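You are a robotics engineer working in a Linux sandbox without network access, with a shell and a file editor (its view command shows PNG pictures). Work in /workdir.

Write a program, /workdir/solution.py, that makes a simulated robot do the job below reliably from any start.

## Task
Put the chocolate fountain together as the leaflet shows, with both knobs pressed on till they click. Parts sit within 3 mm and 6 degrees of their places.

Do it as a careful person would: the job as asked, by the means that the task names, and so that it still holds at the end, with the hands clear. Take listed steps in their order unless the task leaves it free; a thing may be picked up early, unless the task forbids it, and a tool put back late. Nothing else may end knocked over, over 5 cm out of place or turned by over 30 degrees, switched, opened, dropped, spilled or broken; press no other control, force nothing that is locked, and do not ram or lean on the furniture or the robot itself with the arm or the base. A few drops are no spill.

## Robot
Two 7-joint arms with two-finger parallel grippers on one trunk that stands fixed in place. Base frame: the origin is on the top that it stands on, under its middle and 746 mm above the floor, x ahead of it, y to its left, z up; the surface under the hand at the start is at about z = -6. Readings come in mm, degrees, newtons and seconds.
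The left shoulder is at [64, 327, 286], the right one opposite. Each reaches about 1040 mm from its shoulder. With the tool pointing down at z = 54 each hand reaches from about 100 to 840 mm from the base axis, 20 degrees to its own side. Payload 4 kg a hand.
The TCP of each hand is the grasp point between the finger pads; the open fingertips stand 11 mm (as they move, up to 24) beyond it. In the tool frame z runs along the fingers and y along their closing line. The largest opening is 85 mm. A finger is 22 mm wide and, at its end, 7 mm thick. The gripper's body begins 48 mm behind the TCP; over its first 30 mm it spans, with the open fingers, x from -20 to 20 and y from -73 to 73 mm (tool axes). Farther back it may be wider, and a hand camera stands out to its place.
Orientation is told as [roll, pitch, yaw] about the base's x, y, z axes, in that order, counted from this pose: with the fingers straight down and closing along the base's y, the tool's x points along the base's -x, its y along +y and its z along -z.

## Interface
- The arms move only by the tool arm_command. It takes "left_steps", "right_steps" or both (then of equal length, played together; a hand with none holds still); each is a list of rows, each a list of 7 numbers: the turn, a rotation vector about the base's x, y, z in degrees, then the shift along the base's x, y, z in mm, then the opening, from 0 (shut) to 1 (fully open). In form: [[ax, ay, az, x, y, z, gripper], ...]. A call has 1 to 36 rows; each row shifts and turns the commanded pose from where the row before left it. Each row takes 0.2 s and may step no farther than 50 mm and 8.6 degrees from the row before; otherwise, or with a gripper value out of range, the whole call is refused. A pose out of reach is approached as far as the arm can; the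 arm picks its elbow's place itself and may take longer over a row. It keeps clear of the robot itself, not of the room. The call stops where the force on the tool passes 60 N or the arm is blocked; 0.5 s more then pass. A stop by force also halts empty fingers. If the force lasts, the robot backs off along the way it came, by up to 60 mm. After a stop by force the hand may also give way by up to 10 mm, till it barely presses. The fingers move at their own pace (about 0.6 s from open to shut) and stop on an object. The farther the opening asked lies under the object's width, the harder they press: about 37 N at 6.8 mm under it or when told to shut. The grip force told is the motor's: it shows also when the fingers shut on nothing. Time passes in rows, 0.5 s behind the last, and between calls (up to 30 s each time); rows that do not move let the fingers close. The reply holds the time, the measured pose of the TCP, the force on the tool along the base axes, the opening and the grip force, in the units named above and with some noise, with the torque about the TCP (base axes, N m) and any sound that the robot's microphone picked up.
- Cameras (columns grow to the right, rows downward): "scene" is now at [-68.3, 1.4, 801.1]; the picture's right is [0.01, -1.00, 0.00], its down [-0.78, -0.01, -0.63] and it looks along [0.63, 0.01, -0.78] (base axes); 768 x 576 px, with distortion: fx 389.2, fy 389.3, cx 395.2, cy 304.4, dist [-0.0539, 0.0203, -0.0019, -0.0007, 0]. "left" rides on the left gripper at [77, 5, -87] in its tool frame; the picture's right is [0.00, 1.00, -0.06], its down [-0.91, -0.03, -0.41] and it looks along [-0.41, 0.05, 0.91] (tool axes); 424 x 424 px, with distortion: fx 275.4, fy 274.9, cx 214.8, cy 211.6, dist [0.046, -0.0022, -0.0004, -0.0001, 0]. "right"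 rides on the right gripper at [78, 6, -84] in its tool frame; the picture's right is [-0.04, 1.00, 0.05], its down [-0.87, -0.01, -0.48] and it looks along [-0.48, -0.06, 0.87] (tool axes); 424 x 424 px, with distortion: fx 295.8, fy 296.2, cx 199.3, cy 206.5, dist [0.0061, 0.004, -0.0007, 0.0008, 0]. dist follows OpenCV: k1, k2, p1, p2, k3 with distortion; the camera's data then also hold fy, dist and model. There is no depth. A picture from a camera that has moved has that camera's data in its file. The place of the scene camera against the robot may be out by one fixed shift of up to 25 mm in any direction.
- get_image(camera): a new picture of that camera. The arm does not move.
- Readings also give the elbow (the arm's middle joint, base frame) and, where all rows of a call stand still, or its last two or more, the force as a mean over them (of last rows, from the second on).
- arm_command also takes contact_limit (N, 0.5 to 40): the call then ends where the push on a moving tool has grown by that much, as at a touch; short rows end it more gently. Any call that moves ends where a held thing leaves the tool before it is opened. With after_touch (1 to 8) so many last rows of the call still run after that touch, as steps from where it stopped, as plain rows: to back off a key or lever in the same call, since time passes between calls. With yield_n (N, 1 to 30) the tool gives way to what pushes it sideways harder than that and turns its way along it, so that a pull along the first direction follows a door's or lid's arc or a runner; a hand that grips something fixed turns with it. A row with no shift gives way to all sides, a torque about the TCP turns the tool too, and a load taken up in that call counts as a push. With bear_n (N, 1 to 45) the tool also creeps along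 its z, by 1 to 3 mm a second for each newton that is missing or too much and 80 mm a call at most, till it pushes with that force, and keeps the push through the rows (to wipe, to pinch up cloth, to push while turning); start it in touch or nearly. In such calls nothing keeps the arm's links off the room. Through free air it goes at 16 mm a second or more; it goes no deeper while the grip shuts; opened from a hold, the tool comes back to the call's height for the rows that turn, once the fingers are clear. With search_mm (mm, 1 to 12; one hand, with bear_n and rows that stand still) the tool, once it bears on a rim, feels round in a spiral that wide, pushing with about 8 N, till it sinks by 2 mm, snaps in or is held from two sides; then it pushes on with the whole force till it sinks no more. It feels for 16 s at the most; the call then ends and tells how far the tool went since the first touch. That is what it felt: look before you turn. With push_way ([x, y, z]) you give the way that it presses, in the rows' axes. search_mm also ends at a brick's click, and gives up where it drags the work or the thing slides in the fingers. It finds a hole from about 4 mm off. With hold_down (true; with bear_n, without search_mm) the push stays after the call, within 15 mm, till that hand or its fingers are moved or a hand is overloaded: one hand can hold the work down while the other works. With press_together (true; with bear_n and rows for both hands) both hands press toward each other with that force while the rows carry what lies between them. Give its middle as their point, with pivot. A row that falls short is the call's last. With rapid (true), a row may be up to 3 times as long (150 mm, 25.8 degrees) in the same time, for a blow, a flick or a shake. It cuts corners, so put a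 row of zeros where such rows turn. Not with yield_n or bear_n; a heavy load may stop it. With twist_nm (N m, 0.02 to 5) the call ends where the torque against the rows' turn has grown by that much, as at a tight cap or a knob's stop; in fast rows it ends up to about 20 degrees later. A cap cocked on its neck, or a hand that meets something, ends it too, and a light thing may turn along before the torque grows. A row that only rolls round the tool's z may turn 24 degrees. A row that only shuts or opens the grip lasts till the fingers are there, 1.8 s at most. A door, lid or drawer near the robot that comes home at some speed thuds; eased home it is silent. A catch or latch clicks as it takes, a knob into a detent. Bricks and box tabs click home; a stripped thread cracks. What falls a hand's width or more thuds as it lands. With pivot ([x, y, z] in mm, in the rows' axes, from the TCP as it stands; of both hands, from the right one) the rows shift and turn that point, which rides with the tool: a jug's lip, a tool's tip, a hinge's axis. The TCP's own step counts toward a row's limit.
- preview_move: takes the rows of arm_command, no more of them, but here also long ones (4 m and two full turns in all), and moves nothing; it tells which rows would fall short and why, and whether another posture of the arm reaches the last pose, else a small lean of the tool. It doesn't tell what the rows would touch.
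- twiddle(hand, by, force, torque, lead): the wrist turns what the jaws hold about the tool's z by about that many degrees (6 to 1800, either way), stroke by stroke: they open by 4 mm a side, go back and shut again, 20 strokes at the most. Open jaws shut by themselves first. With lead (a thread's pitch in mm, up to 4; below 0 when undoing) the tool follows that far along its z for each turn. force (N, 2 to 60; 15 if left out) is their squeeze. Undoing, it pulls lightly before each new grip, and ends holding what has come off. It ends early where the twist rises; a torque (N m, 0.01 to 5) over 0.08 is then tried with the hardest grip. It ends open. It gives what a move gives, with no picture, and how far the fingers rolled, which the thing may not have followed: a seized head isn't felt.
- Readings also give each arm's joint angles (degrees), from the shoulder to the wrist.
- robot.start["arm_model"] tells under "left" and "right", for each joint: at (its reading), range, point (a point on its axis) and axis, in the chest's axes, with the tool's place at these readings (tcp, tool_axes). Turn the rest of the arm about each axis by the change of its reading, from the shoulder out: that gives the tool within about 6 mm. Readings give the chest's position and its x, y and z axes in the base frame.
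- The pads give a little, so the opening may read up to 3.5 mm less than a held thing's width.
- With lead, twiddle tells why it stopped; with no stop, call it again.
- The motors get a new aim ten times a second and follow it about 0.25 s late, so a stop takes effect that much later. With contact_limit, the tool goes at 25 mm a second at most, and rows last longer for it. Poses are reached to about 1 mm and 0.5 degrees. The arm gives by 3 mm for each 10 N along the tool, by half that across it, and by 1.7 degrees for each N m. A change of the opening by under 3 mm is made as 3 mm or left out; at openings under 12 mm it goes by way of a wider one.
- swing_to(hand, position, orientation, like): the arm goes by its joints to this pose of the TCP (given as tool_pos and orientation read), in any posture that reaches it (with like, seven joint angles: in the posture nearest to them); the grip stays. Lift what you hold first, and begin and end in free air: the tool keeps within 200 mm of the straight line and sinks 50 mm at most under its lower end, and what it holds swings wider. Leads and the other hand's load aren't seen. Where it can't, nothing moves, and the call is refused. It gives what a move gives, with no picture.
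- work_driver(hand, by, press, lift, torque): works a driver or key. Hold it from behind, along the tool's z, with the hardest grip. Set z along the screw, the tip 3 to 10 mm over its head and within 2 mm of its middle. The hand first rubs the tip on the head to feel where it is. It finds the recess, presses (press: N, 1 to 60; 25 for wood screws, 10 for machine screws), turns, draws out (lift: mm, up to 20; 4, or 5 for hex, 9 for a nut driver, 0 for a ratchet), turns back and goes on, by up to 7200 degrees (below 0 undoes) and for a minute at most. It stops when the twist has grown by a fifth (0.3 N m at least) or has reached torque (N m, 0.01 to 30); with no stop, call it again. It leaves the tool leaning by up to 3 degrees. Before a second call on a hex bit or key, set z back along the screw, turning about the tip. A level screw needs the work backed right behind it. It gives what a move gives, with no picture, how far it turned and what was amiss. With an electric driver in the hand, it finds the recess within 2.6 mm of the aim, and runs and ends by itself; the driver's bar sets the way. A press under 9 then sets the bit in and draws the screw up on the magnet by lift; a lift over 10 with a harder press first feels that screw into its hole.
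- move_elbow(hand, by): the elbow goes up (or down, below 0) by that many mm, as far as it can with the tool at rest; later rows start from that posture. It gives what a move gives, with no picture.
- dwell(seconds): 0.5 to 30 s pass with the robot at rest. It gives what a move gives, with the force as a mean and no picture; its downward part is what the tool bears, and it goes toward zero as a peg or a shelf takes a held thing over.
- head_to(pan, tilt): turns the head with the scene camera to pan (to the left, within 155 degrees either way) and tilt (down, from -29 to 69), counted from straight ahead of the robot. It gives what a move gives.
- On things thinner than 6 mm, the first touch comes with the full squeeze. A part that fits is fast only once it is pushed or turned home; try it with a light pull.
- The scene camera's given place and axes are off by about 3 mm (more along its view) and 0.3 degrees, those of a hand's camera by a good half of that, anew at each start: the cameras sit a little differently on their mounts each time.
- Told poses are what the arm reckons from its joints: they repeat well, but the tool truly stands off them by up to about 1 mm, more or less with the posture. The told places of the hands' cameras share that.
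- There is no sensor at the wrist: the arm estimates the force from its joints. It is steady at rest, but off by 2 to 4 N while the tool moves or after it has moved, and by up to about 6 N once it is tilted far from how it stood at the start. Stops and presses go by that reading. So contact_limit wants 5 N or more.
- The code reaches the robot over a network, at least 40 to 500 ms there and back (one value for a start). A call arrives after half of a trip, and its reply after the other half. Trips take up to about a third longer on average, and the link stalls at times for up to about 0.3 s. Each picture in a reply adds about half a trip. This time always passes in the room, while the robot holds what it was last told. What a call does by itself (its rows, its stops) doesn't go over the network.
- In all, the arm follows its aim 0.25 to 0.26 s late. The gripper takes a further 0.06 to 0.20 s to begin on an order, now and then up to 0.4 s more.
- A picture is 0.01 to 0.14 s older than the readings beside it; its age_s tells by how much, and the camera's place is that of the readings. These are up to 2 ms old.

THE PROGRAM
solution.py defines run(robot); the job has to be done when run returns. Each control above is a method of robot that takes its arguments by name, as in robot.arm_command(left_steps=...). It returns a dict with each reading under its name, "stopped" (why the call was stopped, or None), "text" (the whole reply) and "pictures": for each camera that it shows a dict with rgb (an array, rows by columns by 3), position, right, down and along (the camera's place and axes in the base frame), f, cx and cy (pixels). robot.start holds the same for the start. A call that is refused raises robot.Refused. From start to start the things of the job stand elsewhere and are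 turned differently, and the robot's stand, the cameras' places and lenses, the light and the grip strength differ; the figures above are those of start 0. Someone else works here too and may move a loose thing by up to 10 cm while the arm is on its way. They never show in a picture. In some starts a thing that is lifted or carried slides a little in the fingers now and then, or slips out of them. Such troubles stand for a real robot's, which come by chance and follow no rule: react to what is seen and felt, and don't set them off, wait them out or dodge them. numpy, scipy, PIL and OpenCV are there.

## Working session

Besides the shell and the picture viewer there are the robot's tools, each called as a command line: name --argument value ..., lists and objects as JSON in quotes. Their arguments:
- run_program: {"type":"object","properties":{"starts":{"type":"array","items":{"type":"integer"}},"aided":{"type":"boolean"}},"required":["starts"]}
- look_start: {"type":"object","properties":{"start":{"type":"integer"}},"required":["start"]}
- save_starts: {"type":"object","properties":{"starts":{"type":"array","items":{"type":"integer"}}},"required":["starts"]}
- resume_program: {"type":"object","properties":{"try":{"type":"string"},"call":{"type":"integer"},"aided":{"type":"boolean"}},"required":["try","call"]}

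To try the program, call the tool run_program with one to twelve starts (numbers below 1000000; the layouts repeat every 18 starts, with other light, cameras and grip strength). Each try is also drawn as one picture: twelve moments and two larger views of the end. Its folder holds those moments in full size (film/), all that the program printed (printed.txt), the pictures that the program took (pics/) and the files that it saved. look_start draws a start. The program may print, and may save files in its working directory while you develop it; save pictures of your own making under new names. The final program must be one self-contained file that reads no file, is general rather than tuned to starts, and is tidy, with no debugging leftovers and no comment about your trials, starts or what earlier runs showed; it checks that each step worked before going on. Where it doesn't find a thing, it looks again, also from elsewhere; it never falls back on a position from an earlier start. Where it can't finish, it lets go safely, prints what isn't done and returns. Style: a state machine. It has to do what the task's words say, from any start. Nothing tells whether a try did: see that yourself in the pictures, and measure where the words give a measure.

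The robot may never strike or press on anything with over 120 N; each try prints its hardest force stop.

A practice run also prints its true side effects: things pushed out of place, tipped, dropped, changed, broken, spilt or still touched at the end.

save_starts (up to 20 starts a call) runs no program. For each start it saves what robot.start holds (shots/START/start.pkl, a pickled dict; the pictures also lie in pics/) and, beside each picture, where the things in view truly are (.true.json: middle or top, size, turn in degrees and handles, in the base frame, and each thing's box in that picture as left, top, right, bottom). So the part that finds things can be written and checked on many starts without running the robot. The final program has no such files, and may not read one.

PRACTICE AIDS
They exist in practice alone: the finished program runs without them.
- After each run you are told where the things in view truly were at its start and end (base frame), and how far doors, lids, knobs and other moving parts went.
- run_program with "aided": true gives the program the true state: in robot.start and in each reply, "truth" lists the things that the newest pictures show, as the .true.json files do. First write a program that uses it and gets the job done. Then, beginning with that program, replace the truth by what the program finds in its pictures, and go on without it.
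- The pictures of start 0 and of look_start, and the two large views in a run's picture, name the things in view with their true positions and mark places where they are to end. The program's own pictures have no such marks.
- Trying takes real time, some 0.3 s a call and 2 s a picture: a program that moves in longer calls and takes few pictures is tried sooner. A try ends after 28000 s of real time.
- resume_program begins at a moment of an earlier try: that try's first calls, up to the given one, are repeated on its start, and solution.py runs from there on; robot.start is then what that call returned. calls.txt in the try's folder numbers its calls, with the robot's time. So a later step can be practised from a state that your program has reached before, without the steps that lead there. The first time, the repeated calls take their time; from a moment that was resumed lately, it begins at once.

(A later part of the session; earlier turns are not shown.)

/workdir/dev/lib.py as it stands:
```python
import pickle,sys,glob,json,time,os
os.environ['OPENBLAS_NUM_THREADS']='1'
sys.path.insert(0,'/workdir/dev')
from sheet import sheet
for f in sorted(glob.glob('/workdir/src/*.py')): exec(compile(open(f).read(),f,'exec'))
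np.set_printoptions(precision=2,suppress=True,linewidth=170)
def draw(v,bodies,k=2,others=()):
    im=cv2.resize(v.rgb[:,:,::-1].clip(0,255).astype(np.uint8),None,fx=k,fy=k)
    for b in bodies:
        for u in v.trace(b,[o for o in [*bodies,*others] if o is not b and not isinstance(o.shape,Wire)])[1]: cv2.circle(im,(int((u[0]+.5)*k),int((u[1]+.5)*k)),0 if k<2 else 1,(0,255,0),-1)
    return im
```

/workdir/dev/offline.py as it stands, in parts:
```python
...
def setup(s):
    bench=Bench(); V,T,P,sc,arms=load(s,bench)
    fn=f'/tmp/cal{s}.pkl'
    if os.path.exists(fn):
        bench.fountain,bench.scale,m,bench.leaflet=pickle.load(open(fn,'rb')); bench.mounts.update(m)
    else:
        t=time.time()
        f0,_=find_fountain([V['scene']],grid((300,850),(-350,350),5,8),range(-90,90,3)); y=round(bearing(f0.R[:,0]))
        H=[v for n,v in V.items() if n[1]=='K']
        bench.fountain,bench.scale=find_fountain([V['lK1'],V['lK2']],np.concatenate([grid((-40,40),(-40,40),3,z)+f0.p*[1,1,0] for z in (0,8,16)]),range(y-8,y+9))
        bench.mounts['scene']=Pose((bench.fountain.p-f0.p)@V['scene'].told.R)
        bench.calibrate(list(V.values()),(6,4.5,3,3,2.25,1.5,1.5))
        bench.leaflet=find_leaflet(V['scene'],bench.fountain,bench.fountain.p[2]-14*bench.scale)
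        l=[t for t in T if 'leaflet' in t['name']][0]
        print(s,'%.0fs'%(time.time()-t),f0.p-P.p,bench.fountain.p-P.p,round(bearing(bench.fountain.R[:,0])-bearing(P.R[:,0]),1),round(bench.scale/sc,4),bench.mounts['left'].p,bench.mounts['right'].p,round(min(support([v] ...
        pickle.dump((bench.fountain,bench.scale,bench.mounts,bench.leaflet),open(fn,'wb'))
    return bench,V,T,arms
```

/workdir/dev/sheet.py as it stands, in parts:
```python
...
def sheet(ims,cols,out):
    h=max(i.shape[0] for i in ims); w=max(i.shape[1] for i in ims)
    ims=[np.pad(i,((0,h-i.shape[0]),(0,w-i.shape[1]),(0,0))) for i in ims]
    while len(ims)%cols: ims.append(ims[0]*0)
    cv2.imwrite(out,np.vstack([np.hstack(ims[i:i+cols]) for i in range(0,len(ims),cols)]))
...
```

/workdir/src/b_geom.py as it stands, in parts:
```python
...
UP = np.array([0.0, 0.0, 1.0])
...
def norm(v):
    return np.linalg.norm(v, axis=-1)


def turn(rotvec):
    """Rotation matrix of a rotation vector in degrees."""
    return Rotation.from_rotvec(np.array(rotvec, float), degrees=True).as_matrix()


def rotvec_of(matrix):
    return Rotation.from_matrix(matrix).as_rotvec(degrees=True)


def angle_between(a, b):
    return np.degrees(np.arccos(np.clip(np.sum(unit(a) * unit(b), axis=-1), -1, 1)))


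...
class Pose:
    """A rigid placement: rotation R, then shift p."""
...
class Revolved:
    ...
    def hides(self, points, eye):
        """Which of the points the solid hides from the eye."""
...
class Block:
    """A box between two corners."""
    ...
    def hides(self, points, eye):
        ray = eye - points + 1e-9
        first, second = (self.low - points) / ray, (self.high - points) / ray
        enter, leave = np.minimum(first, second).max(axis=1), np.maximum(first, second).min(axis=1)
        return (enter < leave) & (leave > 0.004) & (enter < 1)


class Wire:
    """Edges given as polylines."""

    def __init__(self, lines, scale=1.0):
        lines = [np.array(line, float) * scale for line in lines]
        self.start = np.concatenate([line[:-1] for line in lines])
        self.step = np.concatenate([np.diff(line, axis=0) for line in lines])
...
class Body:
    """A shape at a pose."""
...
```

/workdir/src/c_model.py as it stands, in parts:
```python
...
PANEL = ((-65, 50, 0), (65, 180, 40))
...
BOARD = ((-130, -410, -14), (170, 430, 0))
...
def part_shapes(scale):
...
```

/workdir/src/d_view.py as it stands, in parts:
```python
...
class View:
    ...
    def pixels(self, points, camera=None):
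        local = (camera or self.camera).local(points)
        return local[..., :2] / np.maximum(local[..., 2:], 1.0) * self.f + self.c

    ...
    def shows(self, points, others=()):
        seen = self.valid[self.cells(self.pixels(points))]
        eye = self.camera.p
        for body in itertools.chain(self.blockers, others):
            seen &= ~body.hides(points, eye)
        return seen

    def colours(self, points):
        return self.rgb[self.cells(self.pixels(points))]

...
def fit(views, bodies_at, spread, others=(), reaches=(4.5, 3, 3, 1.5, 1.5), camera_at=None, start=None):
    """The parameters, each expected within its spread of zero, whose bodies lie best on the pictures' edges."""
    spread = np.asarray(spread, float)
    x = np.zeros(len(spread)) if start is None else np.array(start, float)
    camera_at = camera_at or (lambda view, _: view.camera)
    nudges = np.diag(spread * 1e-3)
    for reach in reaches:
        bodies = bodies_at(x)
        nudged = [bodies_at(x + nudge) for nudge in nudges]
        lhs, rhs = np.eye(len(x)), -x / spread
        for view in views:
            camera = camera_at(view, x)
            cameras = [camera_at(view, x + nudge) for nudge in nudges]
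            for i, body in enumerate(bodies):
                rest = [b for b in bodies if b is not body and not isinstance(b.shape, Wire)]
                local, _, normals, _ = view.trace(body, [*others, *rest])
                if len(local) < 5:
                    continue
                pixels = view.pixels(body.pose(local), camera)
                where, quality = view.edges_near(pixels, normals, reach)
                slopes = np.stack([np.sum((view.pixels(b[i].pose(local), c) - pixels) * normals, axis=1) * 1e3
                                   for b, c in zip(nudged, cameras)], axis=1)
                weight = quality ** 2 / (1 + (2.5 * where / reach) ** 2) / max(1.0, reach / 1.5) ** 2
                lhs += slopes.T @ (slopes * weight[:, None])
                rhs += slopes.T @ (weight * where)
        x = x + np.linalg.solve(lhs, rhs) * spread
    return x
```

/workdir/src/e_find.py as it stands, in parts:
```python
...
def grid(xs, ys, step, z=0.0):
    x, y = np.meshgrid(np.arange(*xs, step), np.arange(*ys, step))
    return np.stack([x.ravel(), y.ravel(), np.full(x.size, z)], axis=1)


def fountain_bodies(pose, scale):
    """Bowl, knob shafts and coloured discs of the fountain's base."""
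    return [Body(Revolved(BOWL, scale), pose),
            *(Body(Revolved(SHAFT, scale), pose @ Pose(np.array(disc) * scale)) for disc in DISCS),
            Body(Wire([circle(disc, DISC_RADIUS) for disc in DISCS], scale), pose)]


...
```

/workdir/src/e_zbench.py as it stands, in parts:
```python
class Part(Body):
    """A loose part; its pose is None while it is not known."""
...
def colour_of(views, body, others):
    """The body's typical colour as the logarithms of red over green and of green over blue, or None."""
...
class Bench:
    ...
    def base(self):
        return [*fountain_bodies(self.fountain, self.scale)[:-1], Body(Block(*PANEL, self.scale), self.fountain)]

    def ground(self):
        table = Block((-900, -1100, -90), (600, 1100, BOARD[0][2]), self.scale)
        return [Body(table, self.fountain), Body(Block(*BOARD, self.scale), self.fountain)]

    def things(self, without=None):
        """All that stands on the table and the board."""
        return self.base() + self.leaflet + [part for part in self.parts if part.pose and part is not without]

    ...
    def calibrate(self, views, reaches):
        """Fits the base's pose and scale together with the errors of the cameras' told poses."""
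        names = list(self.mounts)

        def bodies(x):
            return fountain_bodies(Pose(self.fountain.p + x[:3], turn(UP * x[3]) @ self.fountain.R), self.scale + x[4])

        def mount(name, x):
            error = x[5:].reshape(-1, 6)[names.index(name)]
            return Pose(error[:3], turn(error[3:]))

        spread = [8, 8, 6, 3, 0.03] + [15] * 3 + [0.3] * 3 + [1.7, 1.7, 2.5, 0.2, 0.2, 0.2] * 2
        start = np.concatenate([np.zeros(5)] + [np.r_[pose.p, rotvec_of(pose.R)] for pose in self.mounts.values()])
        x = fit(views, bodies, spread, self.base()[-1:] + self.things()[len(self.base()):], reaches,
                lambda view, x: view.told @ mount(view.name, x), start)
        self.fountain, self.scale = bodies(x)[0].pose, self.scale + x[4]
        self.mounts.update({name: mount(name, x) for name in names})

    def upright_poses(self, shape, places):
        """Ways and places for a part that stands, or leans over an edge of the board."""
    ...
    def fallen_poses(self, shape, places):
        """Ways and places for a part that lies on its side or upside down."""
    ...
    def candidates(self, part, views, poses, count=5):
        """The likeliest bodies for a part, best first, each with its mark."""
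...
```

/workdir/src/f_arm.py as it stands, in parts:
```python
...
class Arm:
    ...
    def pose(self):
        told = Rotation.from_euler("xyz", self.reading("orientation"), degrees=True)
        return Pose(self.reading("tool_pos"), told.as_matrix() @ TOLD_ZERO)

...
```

View /workdir/pics/a.png

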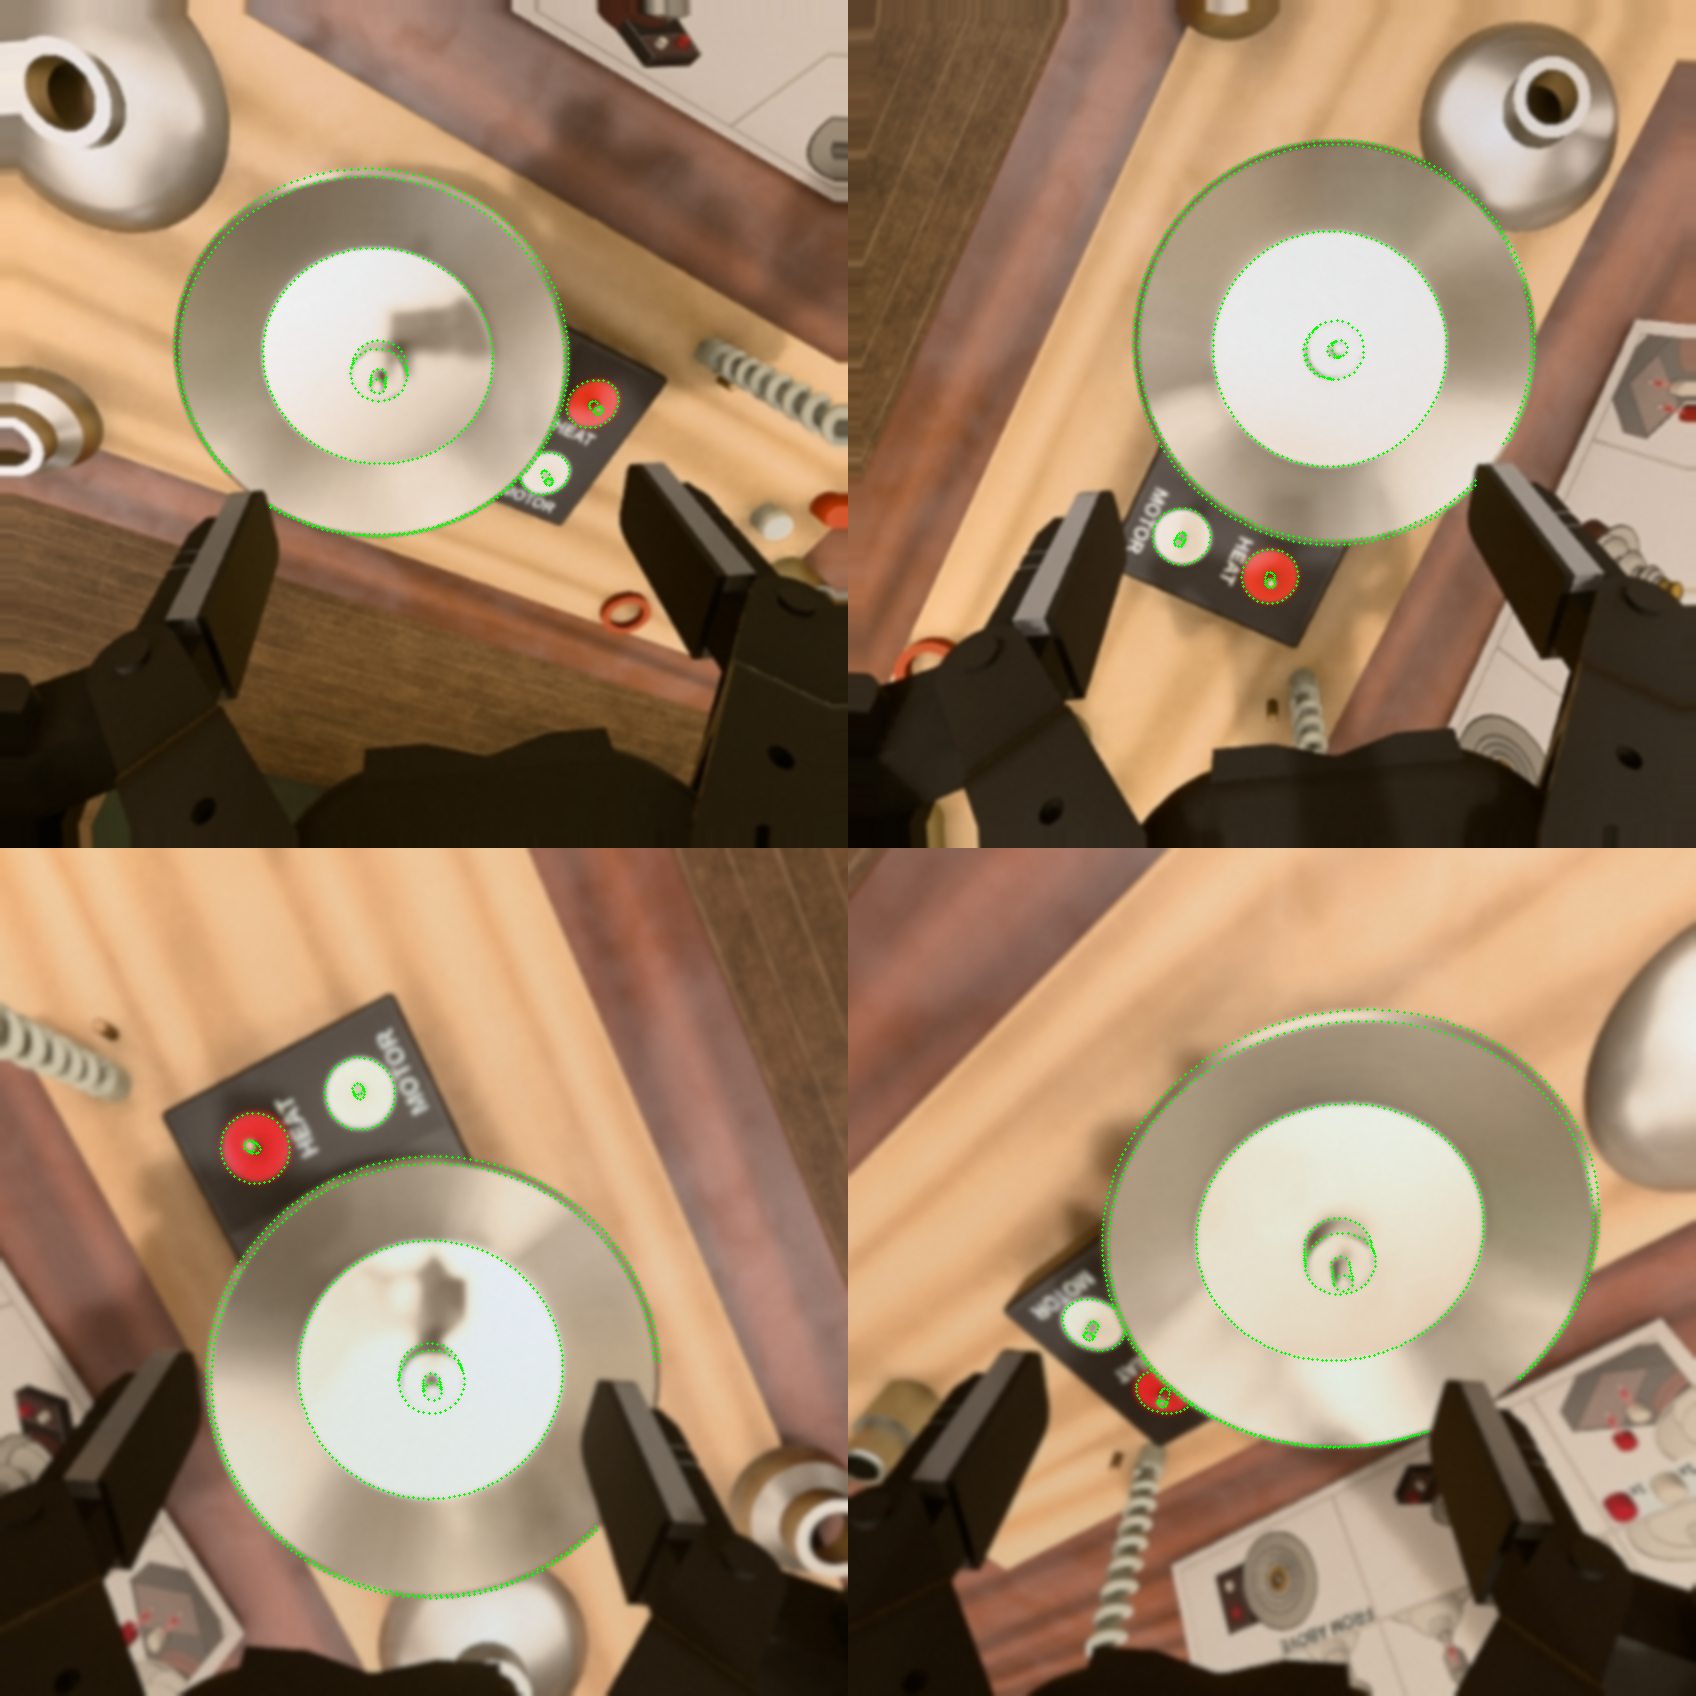

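```bash
cd /workdir; python3 - <<'E'
import re
p='src/b_geom.py'; s=open(p).read()
s=s.replace('''        return (enter < leave) & (leave > 0.004) & (enter < 1)
''','''        return (enter < leave) & (leave > 0.004) & (enter < 1)

    def outline(self, eye, spacing):
        corners = np.array(list(itertools.product(*zip(self.low, self.high))))
        edges = [pair for pair in itertools.combinations(corners, 2) if np.sum(pair[0] != pair[1]) == 1]
        points, tangents = Wire(edges).outline(eye, spacing)
        seen = ~self.hides(points, eye)
        return points[seen], tangents[seen]
''')
open(p,'w').write(s)
p='src/e_zbench.py'; s=open(p).read()
s=s.replace('''            return fountain_bodies(Pose(self.fountain.p + x[:3], turn(UP * x[3]) @ self.fountain.R), self.scale + x[4])
''','''            pose, scale = Pose(self.fountain.p + x[:3], turn(UP * x[3]) @ self.fountain.R), self.scale + x[4]
            return [*fountain_bodies(pose, scale), Body(Block(*PANEL, scale), pose), Body(Block(*BOARD, scale), pose)]
''').replace("self.base()[-1:] + self.things()[len(self.base()):]","self.things()[len(self.base()):]")
open(p,'w').write(s)
E
rm /tmp/cal*.pkl; cat > /tmp/t2.py <<'E'
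exec(open('/workdir/dev/offline.py').read())
for s in map(int,sys.argv[1:]): setup(s)
E
(python3 /tmp/t2.py 0 1 2 3 4 5 6 7 8 > /tmp/o1 &  python3 /tmp/t2.py 9 10 11 12 13 14 15 16 17 > /tmp/o2; wait); cat /tmp/o1 /tmp/o2
```

```text
0 5s [-8.75 -5.73  4.96] [-0.09 -0.43 -1.33] -0.5 1.0143 [ 0.68 -1.09 -3.01] [ 0.6   1.4  -4.35] 0.6 [-2.95  0.31]
1 5s [-16.45   4.15  12.79] [ 0.76 -1.68 -0.51] 0.2 1.0188 [ 0.67 -0.22 -4.12] [-3.6  -0.49 -5.14] 0.67 [-5.48 -2.75]
2 5s [ 9.03  2.48 11.53] [ 0.6  -0.03 -1.  ] 0.4 0.9978 [-0.56  1.   -0.18] [-2.81  1.69  3.01] 0.61 [1.63 2.38]
3 6s [ 3.64 -6.45  2.91] [ 0.07 -0.12 -1.32] 0.3 1.0055 [ 0.85  0.22 -4.01] [-2.53 -1.46  2.8 ] 0.73 [-1.62  0.2 ]
4 5s [-1.93  5.92  6.43] [-1.28 -0.44 -1.34] -0.1 1.0163 [ 1.92  1.76 -4.62] [-0.2   0.25 -6.1 ] 0.56 [-5.39 -0.55]
5 5s [ 0.87  0.68 16.47] [0.27 0.21 0.08] -0.3 1.0042 [ 1.19  0.38 -5.15] [-0.94 -1.19 -2.48] 0.59 [3.01 4.07]
6 5s [0.77 0.66 8.37] [-0.38 -1.43 -3.29] 0.0 1.0232 [ 2.98 -0.01 -7.26] [-0.37 -0.02 -4.25] 0.44 [-7.55  1.59]
7 5s [ 8.25  7.26 11.29] [-0.46  0.15 -0.2 ] 0.3 1.0064 [ 0.4   0.13 -4.51] [-0.18  0.35 -3.48] 0.57 [-2.36 -1.78]
8 5s [  3.31 -11.72   7.94] [-0.19  0.42  0.96] 0.3 0.9979 [-0.34  0.16 -0.58] [-0.25 -0.83  0.98] 0.59 [-0.52  1.  ]
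9 5s [ 1.07 14.72  1.25] [ 0.28 -1.19 -2.24] 0.2 1.029 [ 1.48  1.48 -7.86] [-2.35 -0.89 -7.4 ] 0.55 [-8.25 -3.95]
10 6s [-2.76 -7.36  9.91] [-0.21  0.41  1.03] -0.0 0.999 [ 0.71  0.08 -0.23] [-1.81  0.43 -1.85] 0.7 [-0.09 -0.74]
11 5s [17.21 -1.46  0.37] [-1.09 -0.21 -0.41] -0.5 1.0108 [ 0.81  0.59 -3.05] [-1.44  0.93 -2.58] 0.6 [-3.89 -0.43]
12 5s [11.59 12.21  5.63] [-1.85 -1.   -0.92] -0.5 1.0141 [-0.79  0.64  1.03] [ 0.35  1.13 -6.87] 0.55 [-5.28  4.28]
13 5s [5.81 9.4  7.08] [-0.07  0.41  2.66] 0.4 0.972 [-1.23 -1.24  5.16] [-0.78 -0.3   3.24] 0.69 [ 8.59 -0.31]
14 6s [ 8.41 -2.98  4.62] [ 0.12 -0.26  0.74] -0.3 1.0022 [-0.89  0.43  0.2 ] [-2.56 -1.8  -3.55] 0.74 [-1.49 -0.99]
15 5s [-15.71  -0.74   6.57] [ 0.2  -0.03  0.58] 0.1 0.9981 [ 0.7  -0.66 -1.12] [-1.64 -0.07 -2.99] 0.69 [ 0.49 -1.63]
16 5s [ 9.28 -8.01  3.7 ] [ 0.05 -0.49 -0.94] 0.1 1.0019 [-1.14  0.62 -0.69] [ 0.24 -0.88 -2.01] 0.75 [ 0.29 -1.36]
17 5s [ 3.21 -8.6  12.24] [0.26 1.14 0.44] -0.2 0.9998 [ 2.37 -0.23 -3.47] [-2.05 -1.37 -0.16] 0.69 [ 1.69 -1.39]
```

```bash
cd /workdir; cat > /tmp/t1.py <<'E'
exec(open('/workdir/dev/offline.py').read())
for s in (0,1,6,9,13,15):
    bench,V,T,arms=setup(s)
    print(s,round(bench.scale,3),[(t['name'][:12],t['size']) for t in T if any(k in t['name'] for k in ('board','base','auger','large'))])
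    print('   ',{k:rotvec_of(m.R) for k,m in bench.mounts.items()}, V['lA'].f,V['rA'].f)
s=9
bench,V,T,arms=setup(s)
B=bench.base()+bench.ground()[1:]
ims=[draw(V[n],B,2) for n in ('lA','lC','rA','rC')]
sheet(ims,2,'pics/a.png')
E
python3 /tmp/t1.py
```

```text
0 0.989 [('auger', [20.0, 20.0, 154.0]), ('large founta', [133.0, 133.0, 37.0]), ('chocolate fo', [274.0, 196.0, 90.0]), ('fountain wor', [819.0, 292.0, 29.0])]
    {'scene': array([-0.12,  0.05, -0.07]), 'left': array([-0.08, -0.18, -0.02]), 'right': array([-0.09,  0.06, -0.06])} [275.4 274.9] [295.8 296.2]
1 0.99 [('auger', [20.0, 20.0, 153.0]), ('large founta', [132.0, 132.0, 37.0]), ('chocolate fo', [273.0, 195.0, 89.0]), ('fountain wor', [816.0, 291.0, 29.0])]
    {'scene': array([ 0.02, -0.09, -0.15]), 'left': array([-0.12,  0.14, -0.04]), 'right': array([-0.22,  0.24,  0.04])} [261.2 260.7] [303.3 303.6]
6 0.953 [('auger', [20.0, 20.0, 147.0]), ('large founta', [127.0, 127.0, 35.0]), ('chocolate fo', [261.0, 187.0, 86.0]), ('fountain wor', [782.0, 279.0, 28.0])]
    {'scene': array([-0.47,  0.05, -0.09]), 'left': array([-0.08, -0.45,  0.05]), 'right': array([-0.04,  0.11, -0.06])} [266.9 266.9] [303.6 303.5]
9 1.014 [('auger', [21.0, 21.0, 156.0]), ('large founta', [134.0, 134.0, 37.0]), ('chocolate fo', [277.0, 198.0, 91.0]), ('fountain wor', [828.0, 296.0, 30.0])]
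    {'scene': array([-0.11,  0.01, -0.19]), 'left': array([-0.11, -0.27, -0.25]), 'right': array([-0.28, -0.02, -0.05])} [275.3 275.7] [252.7 253.2]
13 0.907 [('auger', [20.0, 20.0, 147.0]), ('large founta', [127.0, 127.0, 35.0]), ('chocolate fo', [262.0, 187.0, 86.0]), ('fountain wor', [784.0, 280.0, 28.0])]
    {'scene': array([-0.28,  0.1 , -0.07]), 'left': array([-0.04,  0.06,  0.04]), 'right': array([-0.02,  0.12, -0.05])} [248.5 247.4] [288.3 288.9]
15 0.992 [('auger', [21.0, 21.0, 157.0]), ('large founta', [135.0, 135.0, 38.0]), ('chocolate fo', [279.0, 200.0, 91.0]), ('fountain wor', [835.0, 298.0, 30.0])]
    {'scene': array([ 0.24, -0.33, -0.04]), 'left': array([ 0.06, -0.12,  0.08]), 'right': array([-0.03,  0.  ,  0.1 ])} [281.2 280.1] [321.6 321.2]
```

View /workdir/pics/a.png

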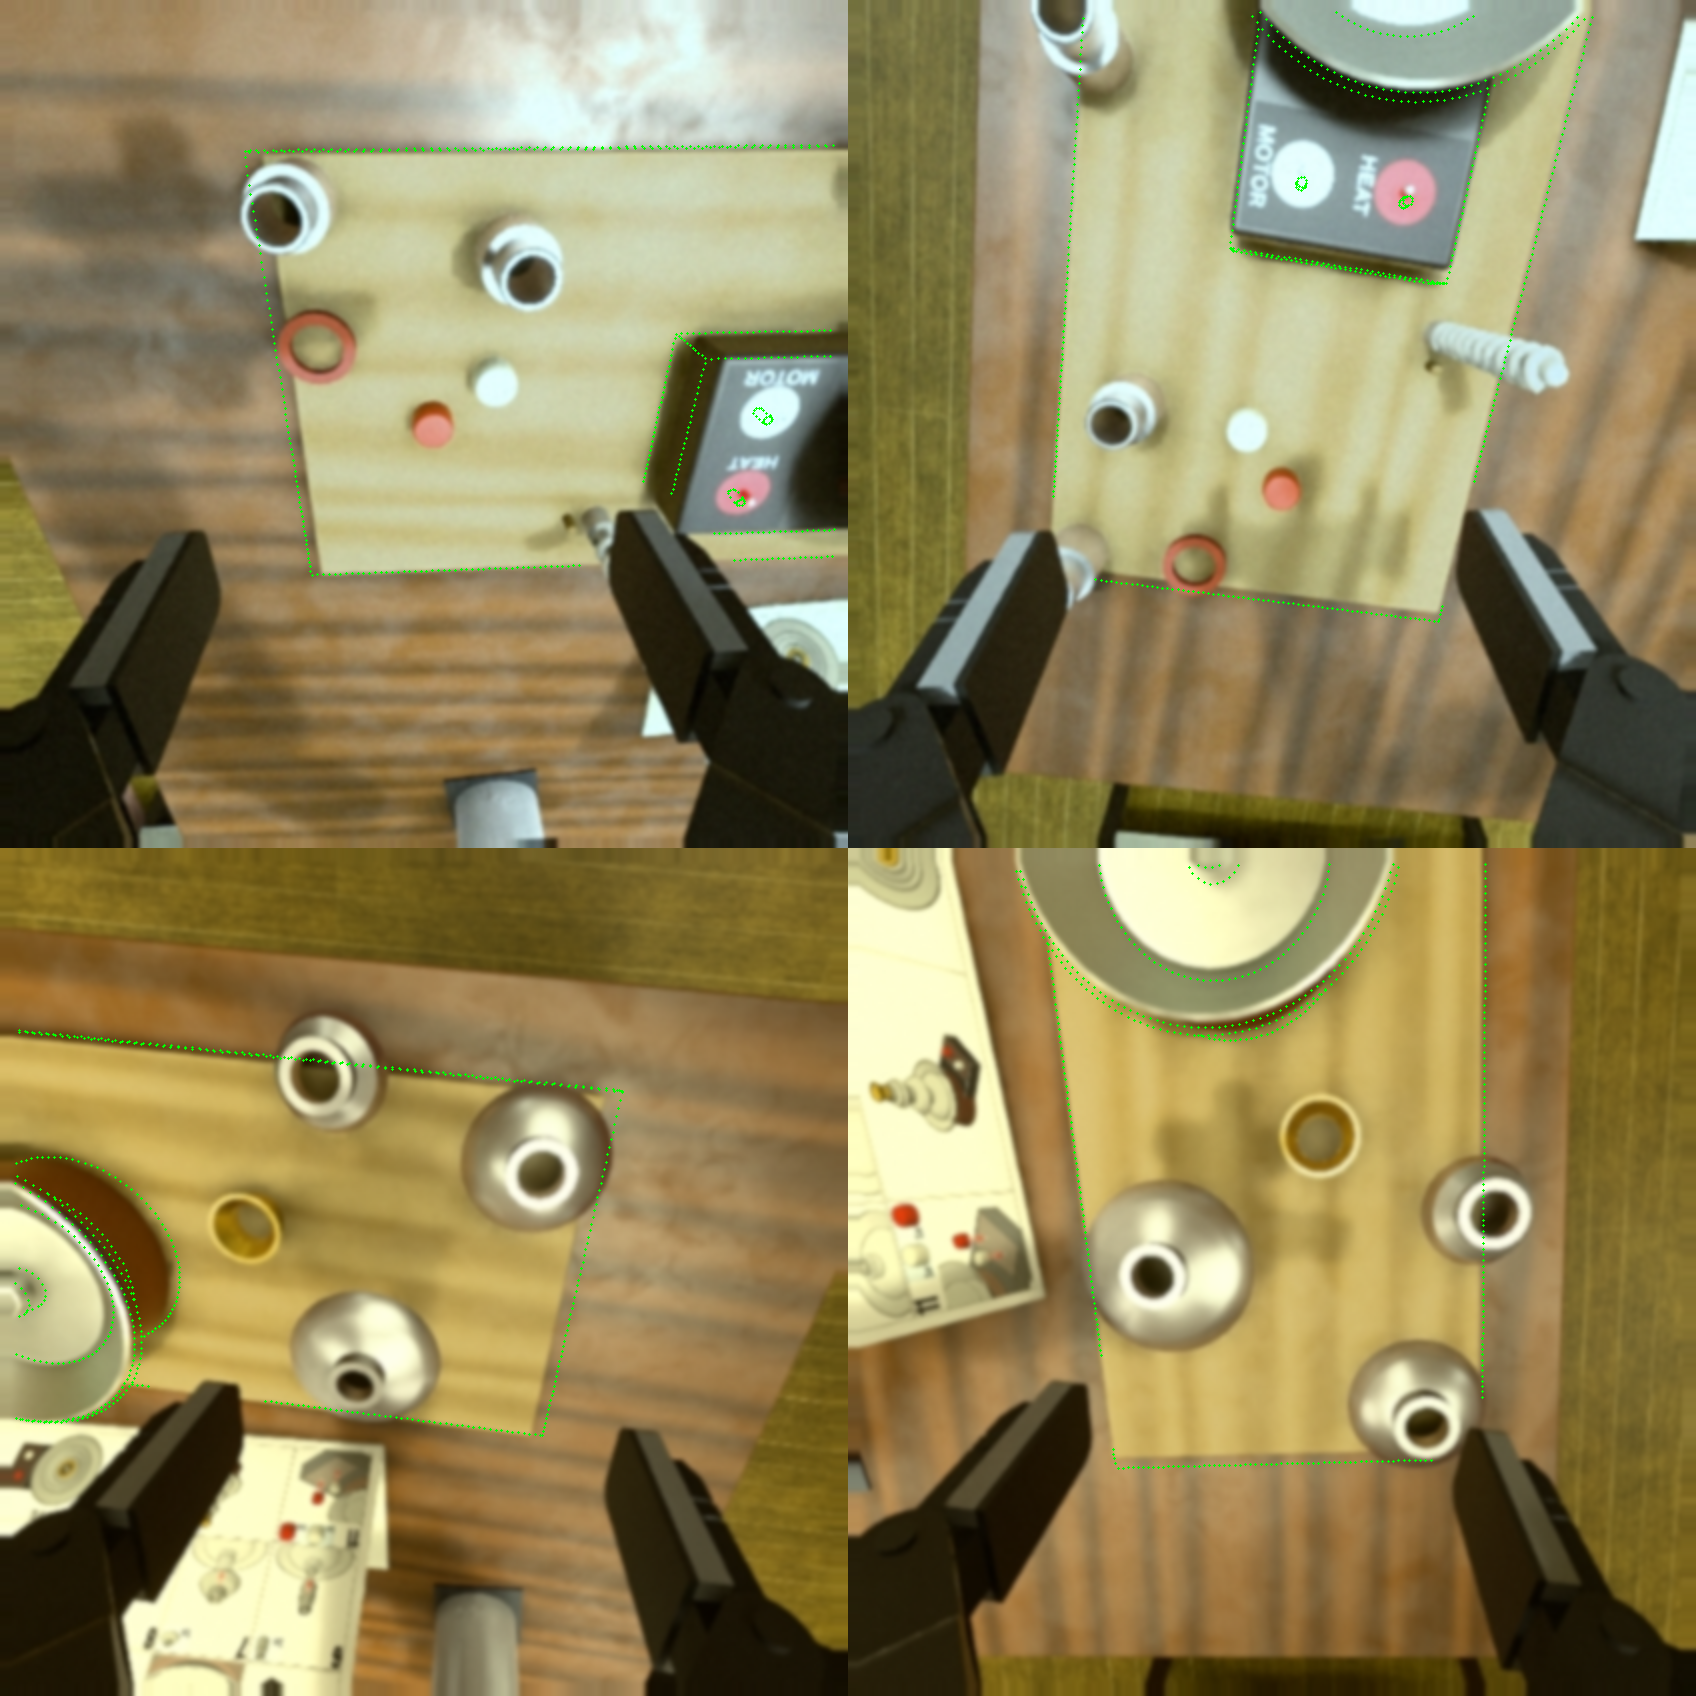

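```bash
cd /workdir; sed -i 's/(6,4.5,3,3,2.25,1.5,1.5)/(12,12,9,9,6,4.5,3,3,2.25,1.5,1.5)/' dev/offline.py; rm /tmp/cal*.pkl; (python3 /tmp/t2.py 0 1 2 3 4 5 6 7 8 > /tmp/o1 &  python3 /tmp/t2.py 9 10 11 12 13 14 15 16 17 > /tmp/o2; wait); cat /tmp/o1 /tmp/o2
```

```text
0 6s [-8.75 -5.73  4.96] [ 0.18 -0.73 -2.36] -0.5 1.0266 [ 1.59 -0.82 -6.15] [ 0.51  1.26 -7.36] 0.62 [-6.23  1.72]
1 6s [-16.45   4.15  12.79] [ 0.85 -1.92 -0.8 ] 0.2 1.0246 [ 1.03 -0.17 -5.5 ] [-3.29 -0.44 -6.73] 0.67 [-6.92 -3.11]
2 6s [ 9.03  2.48 11.53] [ 0.53 -0.05 -0.86] 0.4 0.9991 [-0.42  1.04 -0.81] [-3.12  1.66  2.37] 0.63 [1.25 3.03]
3 6s [ 3.64 -6.45  2.91] [ 0.03 -0.34 -2.07] 0.3 1.0138 [ 1.17  0.26 -6.02] [-2.32 -1.67  0.9 ] 0.73 [-3.92 -0.35]
4 6s [-1.93  5.92  6.43] [-1.34 -1.14 -2.94] -0.2 1.0375 [ 2.19  1.42 -9.6 ] [ -0.17   1.22 -11.  ] 0.53 [-11.35  -0.8 ]
5 6s [ 0.87  0.68 16.47] [-0.03 -0.19 -1.01] -0.3 1.019 [-0.24  0.82 -8.16] [-1.51 -0.76 -6.03] 0.48 [-3.9   0.16]
6 6s [0.77 0.66 8.37] [-0.68 -2.4  -5.23] 0.2 1.0538 [  3.11  -0.96 -14.65] [ -0.8    1.04 -11.06] 0.53 [-24.08  22.58]
7 6s [ 8.25  7.26 11.29] [-0.57 -0.24 -1.44] 0.4 1.0199 [-0.16  0.36 -8.07] [-0.41  0.33 -6.54] 0.55 [-5.81  1.56]
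8 6s [  3.31 -11.72   7.94] [-0.38  0.23  0.79] 0.4 1.0058 [-0.79  0.37 -3.27] [-0.38 -0.69 -1.78] 0.59 [-3.18  0.88]
9 6s [ 1.07 14.72  1.25] [ 0.19 -3.08 -5.12] 0.3 1.0716 [  0.97   1.18 -18.39] [ -2.33  -0.86 -17.73] 0.54 [-20.43  -7.39]
10 6s [-2.76 -7.36  9.91] [-0.26  0.33  0.96] -0.0 1.0019 [ 0.57  0.14 -1.21] [-1.79  0.44 -2.81] 0.69 [-0.89 -0.55]
11 6s [17.21 -1.46  0.37] [-1.24 -0.56 -1.43] -0.4 1.0245 [-0.33  0.78 -6.45] [-1.64  0.76 -5.86] 0.58 [-7.43 -1.47]
12 6s [11.59 12.21  5.63] [-2.7  -3.81 -5.25] -0.4 1.0785 [ -0.53   0.19 -14.35] [  0.03   0.18 -22.92] 0.57 [-24.     7.71]
13 6s [5.81 9.4  7.08] [-0.04  0.61  2.9 ] 0.4 0.9675 [-1.53 -1.31  6.37] [-1.09 -0.15  4.4 ] 0.69 [ 9.98 -1.02]
14 6s [ 8.41 -2.98  4.62] [-0.1  -0.33  0.33] -0.3 1.0083 [-1.79  0.64 -1.5 ] [-3.01 -1.68 -5.17] 0.71 [-0.18  4.37]
15 6s [-15.71  -0.74   6.57] [ 0.2  -0.12  0.64] 0.1 1.0006 [ 0.85 -0.56 -2.15] [-1.95 -0.2  -4.04] 0.69 [  7.89 -23.95]
16 6s [ 9.28 -8.01  3.7 ] [-0.05 -0.66 -1.17] 0.1 1.0069 [-0.88  0.55 -2.29] [ 0.48 -0.75 -3.71] 0.73 [-1.72 -1.57]
17 6s [ 3.21 -8.6  12.24] [ 0.17  0.86 -0.23] -0.2 1.0113 [ 3.67 -0.05 -6.73] [-2.01 -1.44 -3.39] 0.69 [-2.09  0.6 ]
```

```bash
cd /workdir; python3 - <<'E'
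p='src/d_view.py'; s=open(p).read()
s=s.replace('''                slopes = np.stack([np.sum((view.pixels(b[i].pose(local), c) - pixels) * normals, axis=1) * 1e3
                                   for b, c in zip(nudged, cameras)], axis=1)
''','''                moved = [view.pixels(b[i].pose(local * b[i].shape.reach / body.shape.reach), c)
                         for b, c in zip(nudged, cameras)]
                slopes = 1e3 * np.sum((np.array(moved) - pixels) * normals, axis=2).T
''')
open(p,'w').write(s)
E
sed -i 's/(12,12,9,9,6,4.5,3,3,2.25,1.5,1.5)/(9,6,4.5,3,2.25,1.5,1.5)/' dev/offline.py;  rm /tmp/cal*.pkl; (python3 /tmp/t2.py 0 1 2 3 4 5 6 7 8 > /tmp/o1 &  python3 /tmp/t2.py 9 10 11 12 13 14 15 16 17 > /tmp/o2; wait); cat /tmp/o1 /tmp/o2
```

```text
0 5s [-8.75 -5.73  4.96] [-0.07  0.   -0.44] -0.4 0.999 [ 0.2  -0.6   0.67] [-0.1   1.2  -0.26] 0.63 [ 1.3  -0.02]
1 5s [-16.45   4.15  12.79] [ 0.41 -1.05  1.11] 0.1 0.9988 [ 0.99 -0.39  1.29] [-2.75 -0.   -0.2 ] 0.67 [-0.1  -1.33]
2 5s [ 9.03  2.48 11.53] [ 0.58 -0.05 -0.98] 0.4 0.9992 [-0.49  0.96 -0.43] [-2.88  1.64  2.79] 0.61 [1.15 0.74]
3 5s [ 3.64 -6.45  2.91] [ 0.1   0.01 -1.41] 0.3 1.0003 [-0.06  0.44 -2.17] [-1.92 -1.18  4.59] 0.75 [-0.11 -0.47]
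4 5s [-1.93  5.92  6.43] [-1.02  0.16 -0.06] -0.0 1.0 [1.57 0.96 0.22] [-1.7  -0.22 -2.06] 0.57 [-0.5  -0.67]
5 5s [ 0.87  0.68 16.47] [0.34 0.36 0.06] -0.3 0.9989 [ 0.84  0.71 -3.36] [-0.84 -1.64 -0.78] 0.62 [1.44 1.47]
6 5s [0.77 0.66 8.37] [-0.31 -0.84 -0.44] 0.2 0.9984 [ 0.42  0.02 -1.05] [-0.7   0.93  0.97] 0.48 [-0.08 -0.19]
7 5s [ 8.25  7.26 11.29] [-0.24  0.56 -0.05] 0.3 0.9988 [ 0.2   0.24 -1.83] [-0.55 -0.16 -0.49] 0.59 [0.6  0.61]
8 5s [  3.31 -11.72   7.94] [-0.19  0.41  0.97] 0.3 0.9979 [-0.35  0.18 -0.61] [-0.25 -0.81  0.95] 0.59 [-0.54  1.25]
9 5s [ 1.07 14.72  1.25] [ 0.34  0.18 -0.51] 0.1 0.9995 [0.65 1.19 0.21] [-1.79 -0.15  0.28] 0.57 [ 0.4  -0.09]
10 5s [-2.76 -7.36  9.91] [-0.19  0.43  0.95] -0.0 0.9986 [ 0.67 -0.02  0.32] [-1.79  0.45 -1.37] 0.71 [ 0.41 -0.16]
11 5s [17.21 -1.46  0.37] [-0.75  0.26  0.37] -0.4 0.998 [-0.69  0.87  0.13] [-1.64 -0.14  0.9 ] 0.58 [0.14 0.59]
12 5s [11.59 12.21  5.63] [-1.23 -0.36  0.25] -0.5 0.9989 [-0.47  0.1   5.19] [-1.03  0.68 -3.22] 0.65 [-0.12 -0.1 ]
13 5s [5.81 9.4  7.08] [-0.1  -0.71  0.93] 0.5 0.9976 [-0.65 -0.68 -1.67] [-1.69 -0.16 -3.71] 0.68 [ 1.26 -0.48]
14 5s [ 8.41 -2.98  4.62] [ 0.21 -0.24  0.81] -0.3 0.9991 [-0.64  0.44  1.07] [-2.13 -1.54 -2.75] 0.73 [0.88 0.95]
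15 5s [-15.71  -0.74   6.57] [ 0.2  -0.03  0.59] 0.1 0.9983 [ 0.71 -0.67 -1.09] [-1.61 -0.07 -2.96] 0.69 [ 0.5  -0.05]
16 5s [ 9.28 -8.01  3.7 ] [ 0.12 -0.42 -0.96] 0.1 0.9991 [-1.66  1.04  0.12] [ 0.2  -0.76 -1.19] 0.75 [ 0.88 -1.33]
17 5s [ 3.21 -8.6  12.24] [0.27 1.15 0.4 ] -0.2 0.9988 [ 2.3  -0.21 -3.3 ] [-2.07 -1.33 -0.01] 0.69 [1.53 0.25]
```

```bash
cd /workdir; cat > /tmp/t3.py <<'E'
exec(open('/workdir/dev/offline.py').read())
NAMES={'large tier':'large fountain tier','medium tier':'medium fountain tier','small tier':'small fountain tier','crown':'fountain crown','tube':'tower tube'}
for s in map(int,sys.argv[1:]):
    bench,V,T,arms=setup(s); views=[v for n,v in V.items() if n[1:]not in('K3',)]
    shapes=part_shapes(bench.scale); places=bench.at(grid((-230,280),(-500,520),3.5))
    t0=time.time()
    board=bench.at(grid((-120,160),(-400,420),30)); ref=np.median(-np.diff(np.log(np.concatenate([v.colours(board[v.shows(board,bench.things())]) for v in views])+6),axis=1),axis=0)
    print('==',s,ref)
    for kind in ['large tier','medium tier','small tier','auger','tube','tube','tube','crown','seal ring','heat knob','motor knob']:
        part=Part(kind,shapes[kind]); bench.parts.append(part)
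        tr=[t for t in T if t['name']==NAMES.get(kind,kind)]
        def err(b): return min([norm(b.middle-t['centre']) for t in tr] or [999])
        C=bench.candidates(part,views,bench.upright_poses(part.shape,places))
        if kind=='tube' and min(err(b) for m,b in C)>5: C=sorted(C+bench.candidates(part,views,bench.fallen_poses(part.shape,places)),key=lambda e:-e[0])
        good=[(m,b) for m,b in C if err(b)<5]; bad=[(m,b) for m,b in C if err(b)>=5]
        f=lambda e:'%.2f e%5.1f t%4.1f %s'%(e[0],err(e[1]),angle_between(e[1].pose.axis,UP),colour_of(views,e[1],bench.things(part)))
        print('  %-12s'%kind,f(good[0]) if good else 'MISSING','|',f(bad[0]) if bad else '')
        if good: part.pose=good[0][1].pose
    print('  t',time.time()-t0)
E
(python3 /tmp/t3.py 0 1 2  > /tmp/o1 &  python3 /tmp/t3.py 5 11 14 > /tmp/o2; wait); cat /tmp/o1 /tmp/o2
```

```text
== 0 [0.18 0.41]
  large tier   0.69 e  0.6 t 0.0 [0.09 0.15] | 0.43 e237.0 t 0.0 [0.16 0.36]
  medium tier  0.64 e  0.3 t 0.0 [0.13 0.24] | 0.70 e237.0 t 0.0 [0.07 0.08]
  small tier   0.74 e  0.8 t 0.0 [0.14 0.27] | 0.84 e138.1 t 0.0 [0.07 0.11]
  auger        0.34 e  0.5 t 0.0 [0.09 0.19] | 0.19 e 11.5 t 0.0 [0.11 0.26]
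  tube         0.56 e  1.0 t 0.0 [0.16 0.36] | 0.23 e495.5 t 0.0 [0.18 0.44]
  tube         0.57 e  0.7 t 0.0 [0.13 0.32] | 0.23 e495.5 t 0.0 [0.18 0.44]
  tube         0.56 e  0.7 t 0.0 [0.13 0.34] | 0.23 e495.5 t 0.0 [0.18 0.44]
  crown        0.58 e  1.0 t 0.0 [0.29 1.11] | 0.48 e273.7 t 0.0 [0.12 0.2 ]
  seal ring    0.64 e  0.8 t 0.0 [0.52 0.36] | 0.88 e665.7 t 0.0 [0.29 0.52]
  heat knob    0.79 e  0.6 t 0.0 [0.64 0.25] | 0.91 e196.8 t 0.0 [0.13 0.28]
  motor knob   0.61 e  0.2 t 0.0 [0.1  0.15] | 0.91 e602.9 t 0.0 [0.13 0.28]
  t 27.237321138381958
== 1 [0.15 0.29]
  large tier   0.78 e  1.7 t 0.0 [0.07 0.19] | 0.47 e250.2 t 0.0 [0.18 0.31]
  medium tier  0.65 e  1.3 t 0.0 [0.11 0.27] | 0.75 e194.9 t 0.0 [0.03 0.14]
  small tier   0.75 e  1.6 t 0.0 [0.12 0.27] | 0.76 e252.0 t 0.0 [0.04 0.14]
  auger        0.46 e  1.4 t 0.0 [0.05 0.13] | 0.23 e251.8 t 1.7 [0.48 0.48]
  tube         0.59 e  0.9 t 0.0 [0.15 0.38] | 0.31 e381.2 t11.8 [0.09 0.23]
  tube         0.64 e  0.8 t 0.0 [0.15 0.38] | 0.31 e381.2 t11.8 [0.09 0.23]
  tube         0.61 e  0.9 t 0.0 [0.16 0.39] | 0.31 e381.2 t11.8 [0.09 0.23]
  crown        0.61 e  1.1 t 0.0 [0.24 1.03] | 0.65 e114.4 t 0.0 [0.04 0.15]
  seal ring    0.74 e  0.9 t 0.0 [0.59 0.53] | 0.91 e720.3 t 1.5 [0.28 0.41]
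  heat knob    0.73 e  1.1 t 0.0 [0.67 0.49] | 0.77 e612.0 t 0.0 [0.15 0.47]
  motor knob   0.70 e  0.5 t 7.0 [0.04 0.14] | 0.77 e660.2 t 0.0 [0.15 0.47]
  t 25.761532068252563
== 2 [0.21 0.34]
  large tier   0.73 e  1.5 t 0.0 [0.06 0.11] | 0.38 e252.3 t13.9 [0.23 0.19]
  medium tier  0.66 e  1.2 t 0.0 [0.11 0.18] | 0.69 e200.2 t 0.0 [0.03 0.06]
  small tier   0.68 e  1.1 t14.0 [0.13 0.19] | 0.81 e154.6 t 0.0 [0.03 0.04]
  auger        0.40 e  0.7 t 0.0 [0.08 0.13] | 0.18 e 15.7 t 0.0 [0.14 0.19]
  tube         0.64 e  0.5 t 0.0 [0.16 0.32] | 0.33 e 17.3 t 0.0 [0.15 0.3 ]
  tube         0.70 e  0.5 t 0.0 [0.15 0.32] | 0.34 e441.1 t 7.1 [0.08 0.08]
  tube         0.72 e  0.5 t 0.0 [0.15 0.34] | 0.34 e441.1 t 7.1 [0.08 0.08]
  crown        0.64 e  1.1 t 0.0 [0.24 0.81] | 0.57 e164.1 t 0.0 [0.03 0.05]
  seal ring    0.69 e  1.6 t 0.0 [0.64 0.26] | 0.96 e686.1 t 0.0 [0.29 0.35]
  heat knob    0.73 e  1.7 t 0.0 [0.87 0.19] | 0.80 e569.9 t 0.0 [0.18 0.2 ]
  motor knob   0.66 e  1.7 t 0.0 [0.06 0.08] | 0.80 e661.0 t 0.0 [0.18 0.2 ]
  t 27.97373628616333
== 5 [0.17 0.34]
  large tier   0.68 e  0.9 t 0.0 [0.05 0.09] | 0.41 e342.8 t 0.0 [0.15 0.24]
  medium tier  0.59 e  0.4 t 0.0 [0.09 0.16] | 0.77 e160.5 t 0.0 [0.01 0.02]
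  small tier   0.71 e  0.6 t 0.0 [0.09 0.16] | 0.83 e294.0 t 2.1 [0.17 0.25]
  auger        0.43 e  0.9 t 0.0 [0.05 0.11] | 0.21 e 14.1 t 0.0 [0.11 0.21]
  tube         0.59 e  0.8 t 0.0 [0.17 0.27] | 0.37 e681.4 t 6.3 [0.04 0.07]
  tube         0.74 e  0.7 t 0.0 [0.17 0.27] | 0.37 e681.4 t 6.3 [0.04 0.07]
  tube         0.75 e  0.6 t 0.0 [0.16 0.27] | 0.37 e681.4 t 6.3 [0.04 0.07]
  crown        0.58 e  0.3 t22.9 [0.25 1.21] | 0.68 e178.5 t 0.0 [0.18 0.25]
  seal ring    0.76 e  1.1 t 0.0 [0.6  0.21] | 0.93 e392.6 t 0.0 [0.14 0.15]
  heat knob    0.71 e  1.3 t 0.0 [0.68 0.27] | 0.78 e643.7 t 0.0 [0.03 0.04]
  motor knob   0.68 e  1.2 t 8.2 [0.01 0.07] | 0.78 e800.8 t 0.0 [0.03 0.04]
  t 27.726895809173584
== 11 [0.22 0.35]
  large tier   0.68 e  0.5 t 0.0 [0.12 0.2 ] | 0.42 e224.8 t13.6 [0.26 0.36]
  medium tier  0.65 e  1.3 t 0.0 [0.16 0.27] | 0.77 e138.2 t 0.0 [0.05 0.13]
  small tier   0.71 e  1.4 t14.6 [0.19 0.29] | 0.84 e217.5 t 0.0 [0.03 0.11]
  auger        0.36 e  0.8 t 0.0 [0.1 0.2] | 0.24 e280.0 t 0.0 [0.15 0.51]
  tube         0.65 e  0.6 t 0.0 [0.18 0.41] | 0.35 e431.1 t 0.0 [0.13 0.25]
  tube         0.75 e  0.4 t 0.0 [0.16 0.32] | 0.35 e431.1 t 0.0 [0.13 0.25]
  tube         0.79 e  0.4 t 0.0 [0.16 0.33] | 0.35 e431.1 t 0.0 [0.13 0.25]
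  crown        0.73 e  1.6 t 0.0 [0.29 0.73] | 0.67 e317.3 t 6.4 [0.43 0.39]
  seal ring    0.62 e  1.2 t29.3 [0.74 0.68] | 0.76 e579.4 t 0.0 [0.41 0.34]
  heat knob    MISSING | 0.74 e617.2 t 0.0 [0.09 0.26]
  motor knob   0.66 e  0.9 t 0.0 [0.11 0.21] | 0.74 e212.2 t 0.0 [0.09 0.26]
  t 24.069326162338257
== 14 [0.21 0.35]
  large tier   0.75 e  0.6 t 0.0 [0.09 0.18] | 0.42 e263.6 t13.9 [0.21 0.35]
  medium tier  0.64 e  0.6 t 0.0 [0.15 0.27] | 0.72 e260.1 t 0.0 [0.05 0.11]
  small tier   0.70 e  0.3 t14.4 [0.16 0.28] | 0.82 e269.0 t 0.0 [0.07 0.15]
  auger        MISSING | 0.11 e164.5 t 0.0 [0.18 0.31]
  tube         0.66 e  1.1 t 0.0 [0.19 0.32] | 0.30 e339.0 t 8.8 [0.1  0.19]
  tube         0.62 e  1.1 t 0.0 [0.2  0.34] | 0.30 e339.0 t 8.8 [0.1  0.19]
  tube         0.61 e  1.2 t 0.0 [0.19 0.32] | 0.30 e339.0 t 8.8 [0.1  0.19]
  crown        0.66 e  0.5 t 0.0 [0.27 0.84] | 0.72 e161.4 t 9.6 [0.2  0.31]
  seal ring    0.40 e  1.1 t21.2 [0.66 0.61] | 0.96 e468.0 t 0.0 [0.26 0.47]
  heat knob    0.60 e  1.5 t 0.0 [0.8  0.24] | 0.76 e290.5 t 0.0 [0.28 0.5 ]
  motor knob   MISSING | 0.76 e318.4 t 0.0 [0.28 0.5 ]
  t 25.12661123275757
```

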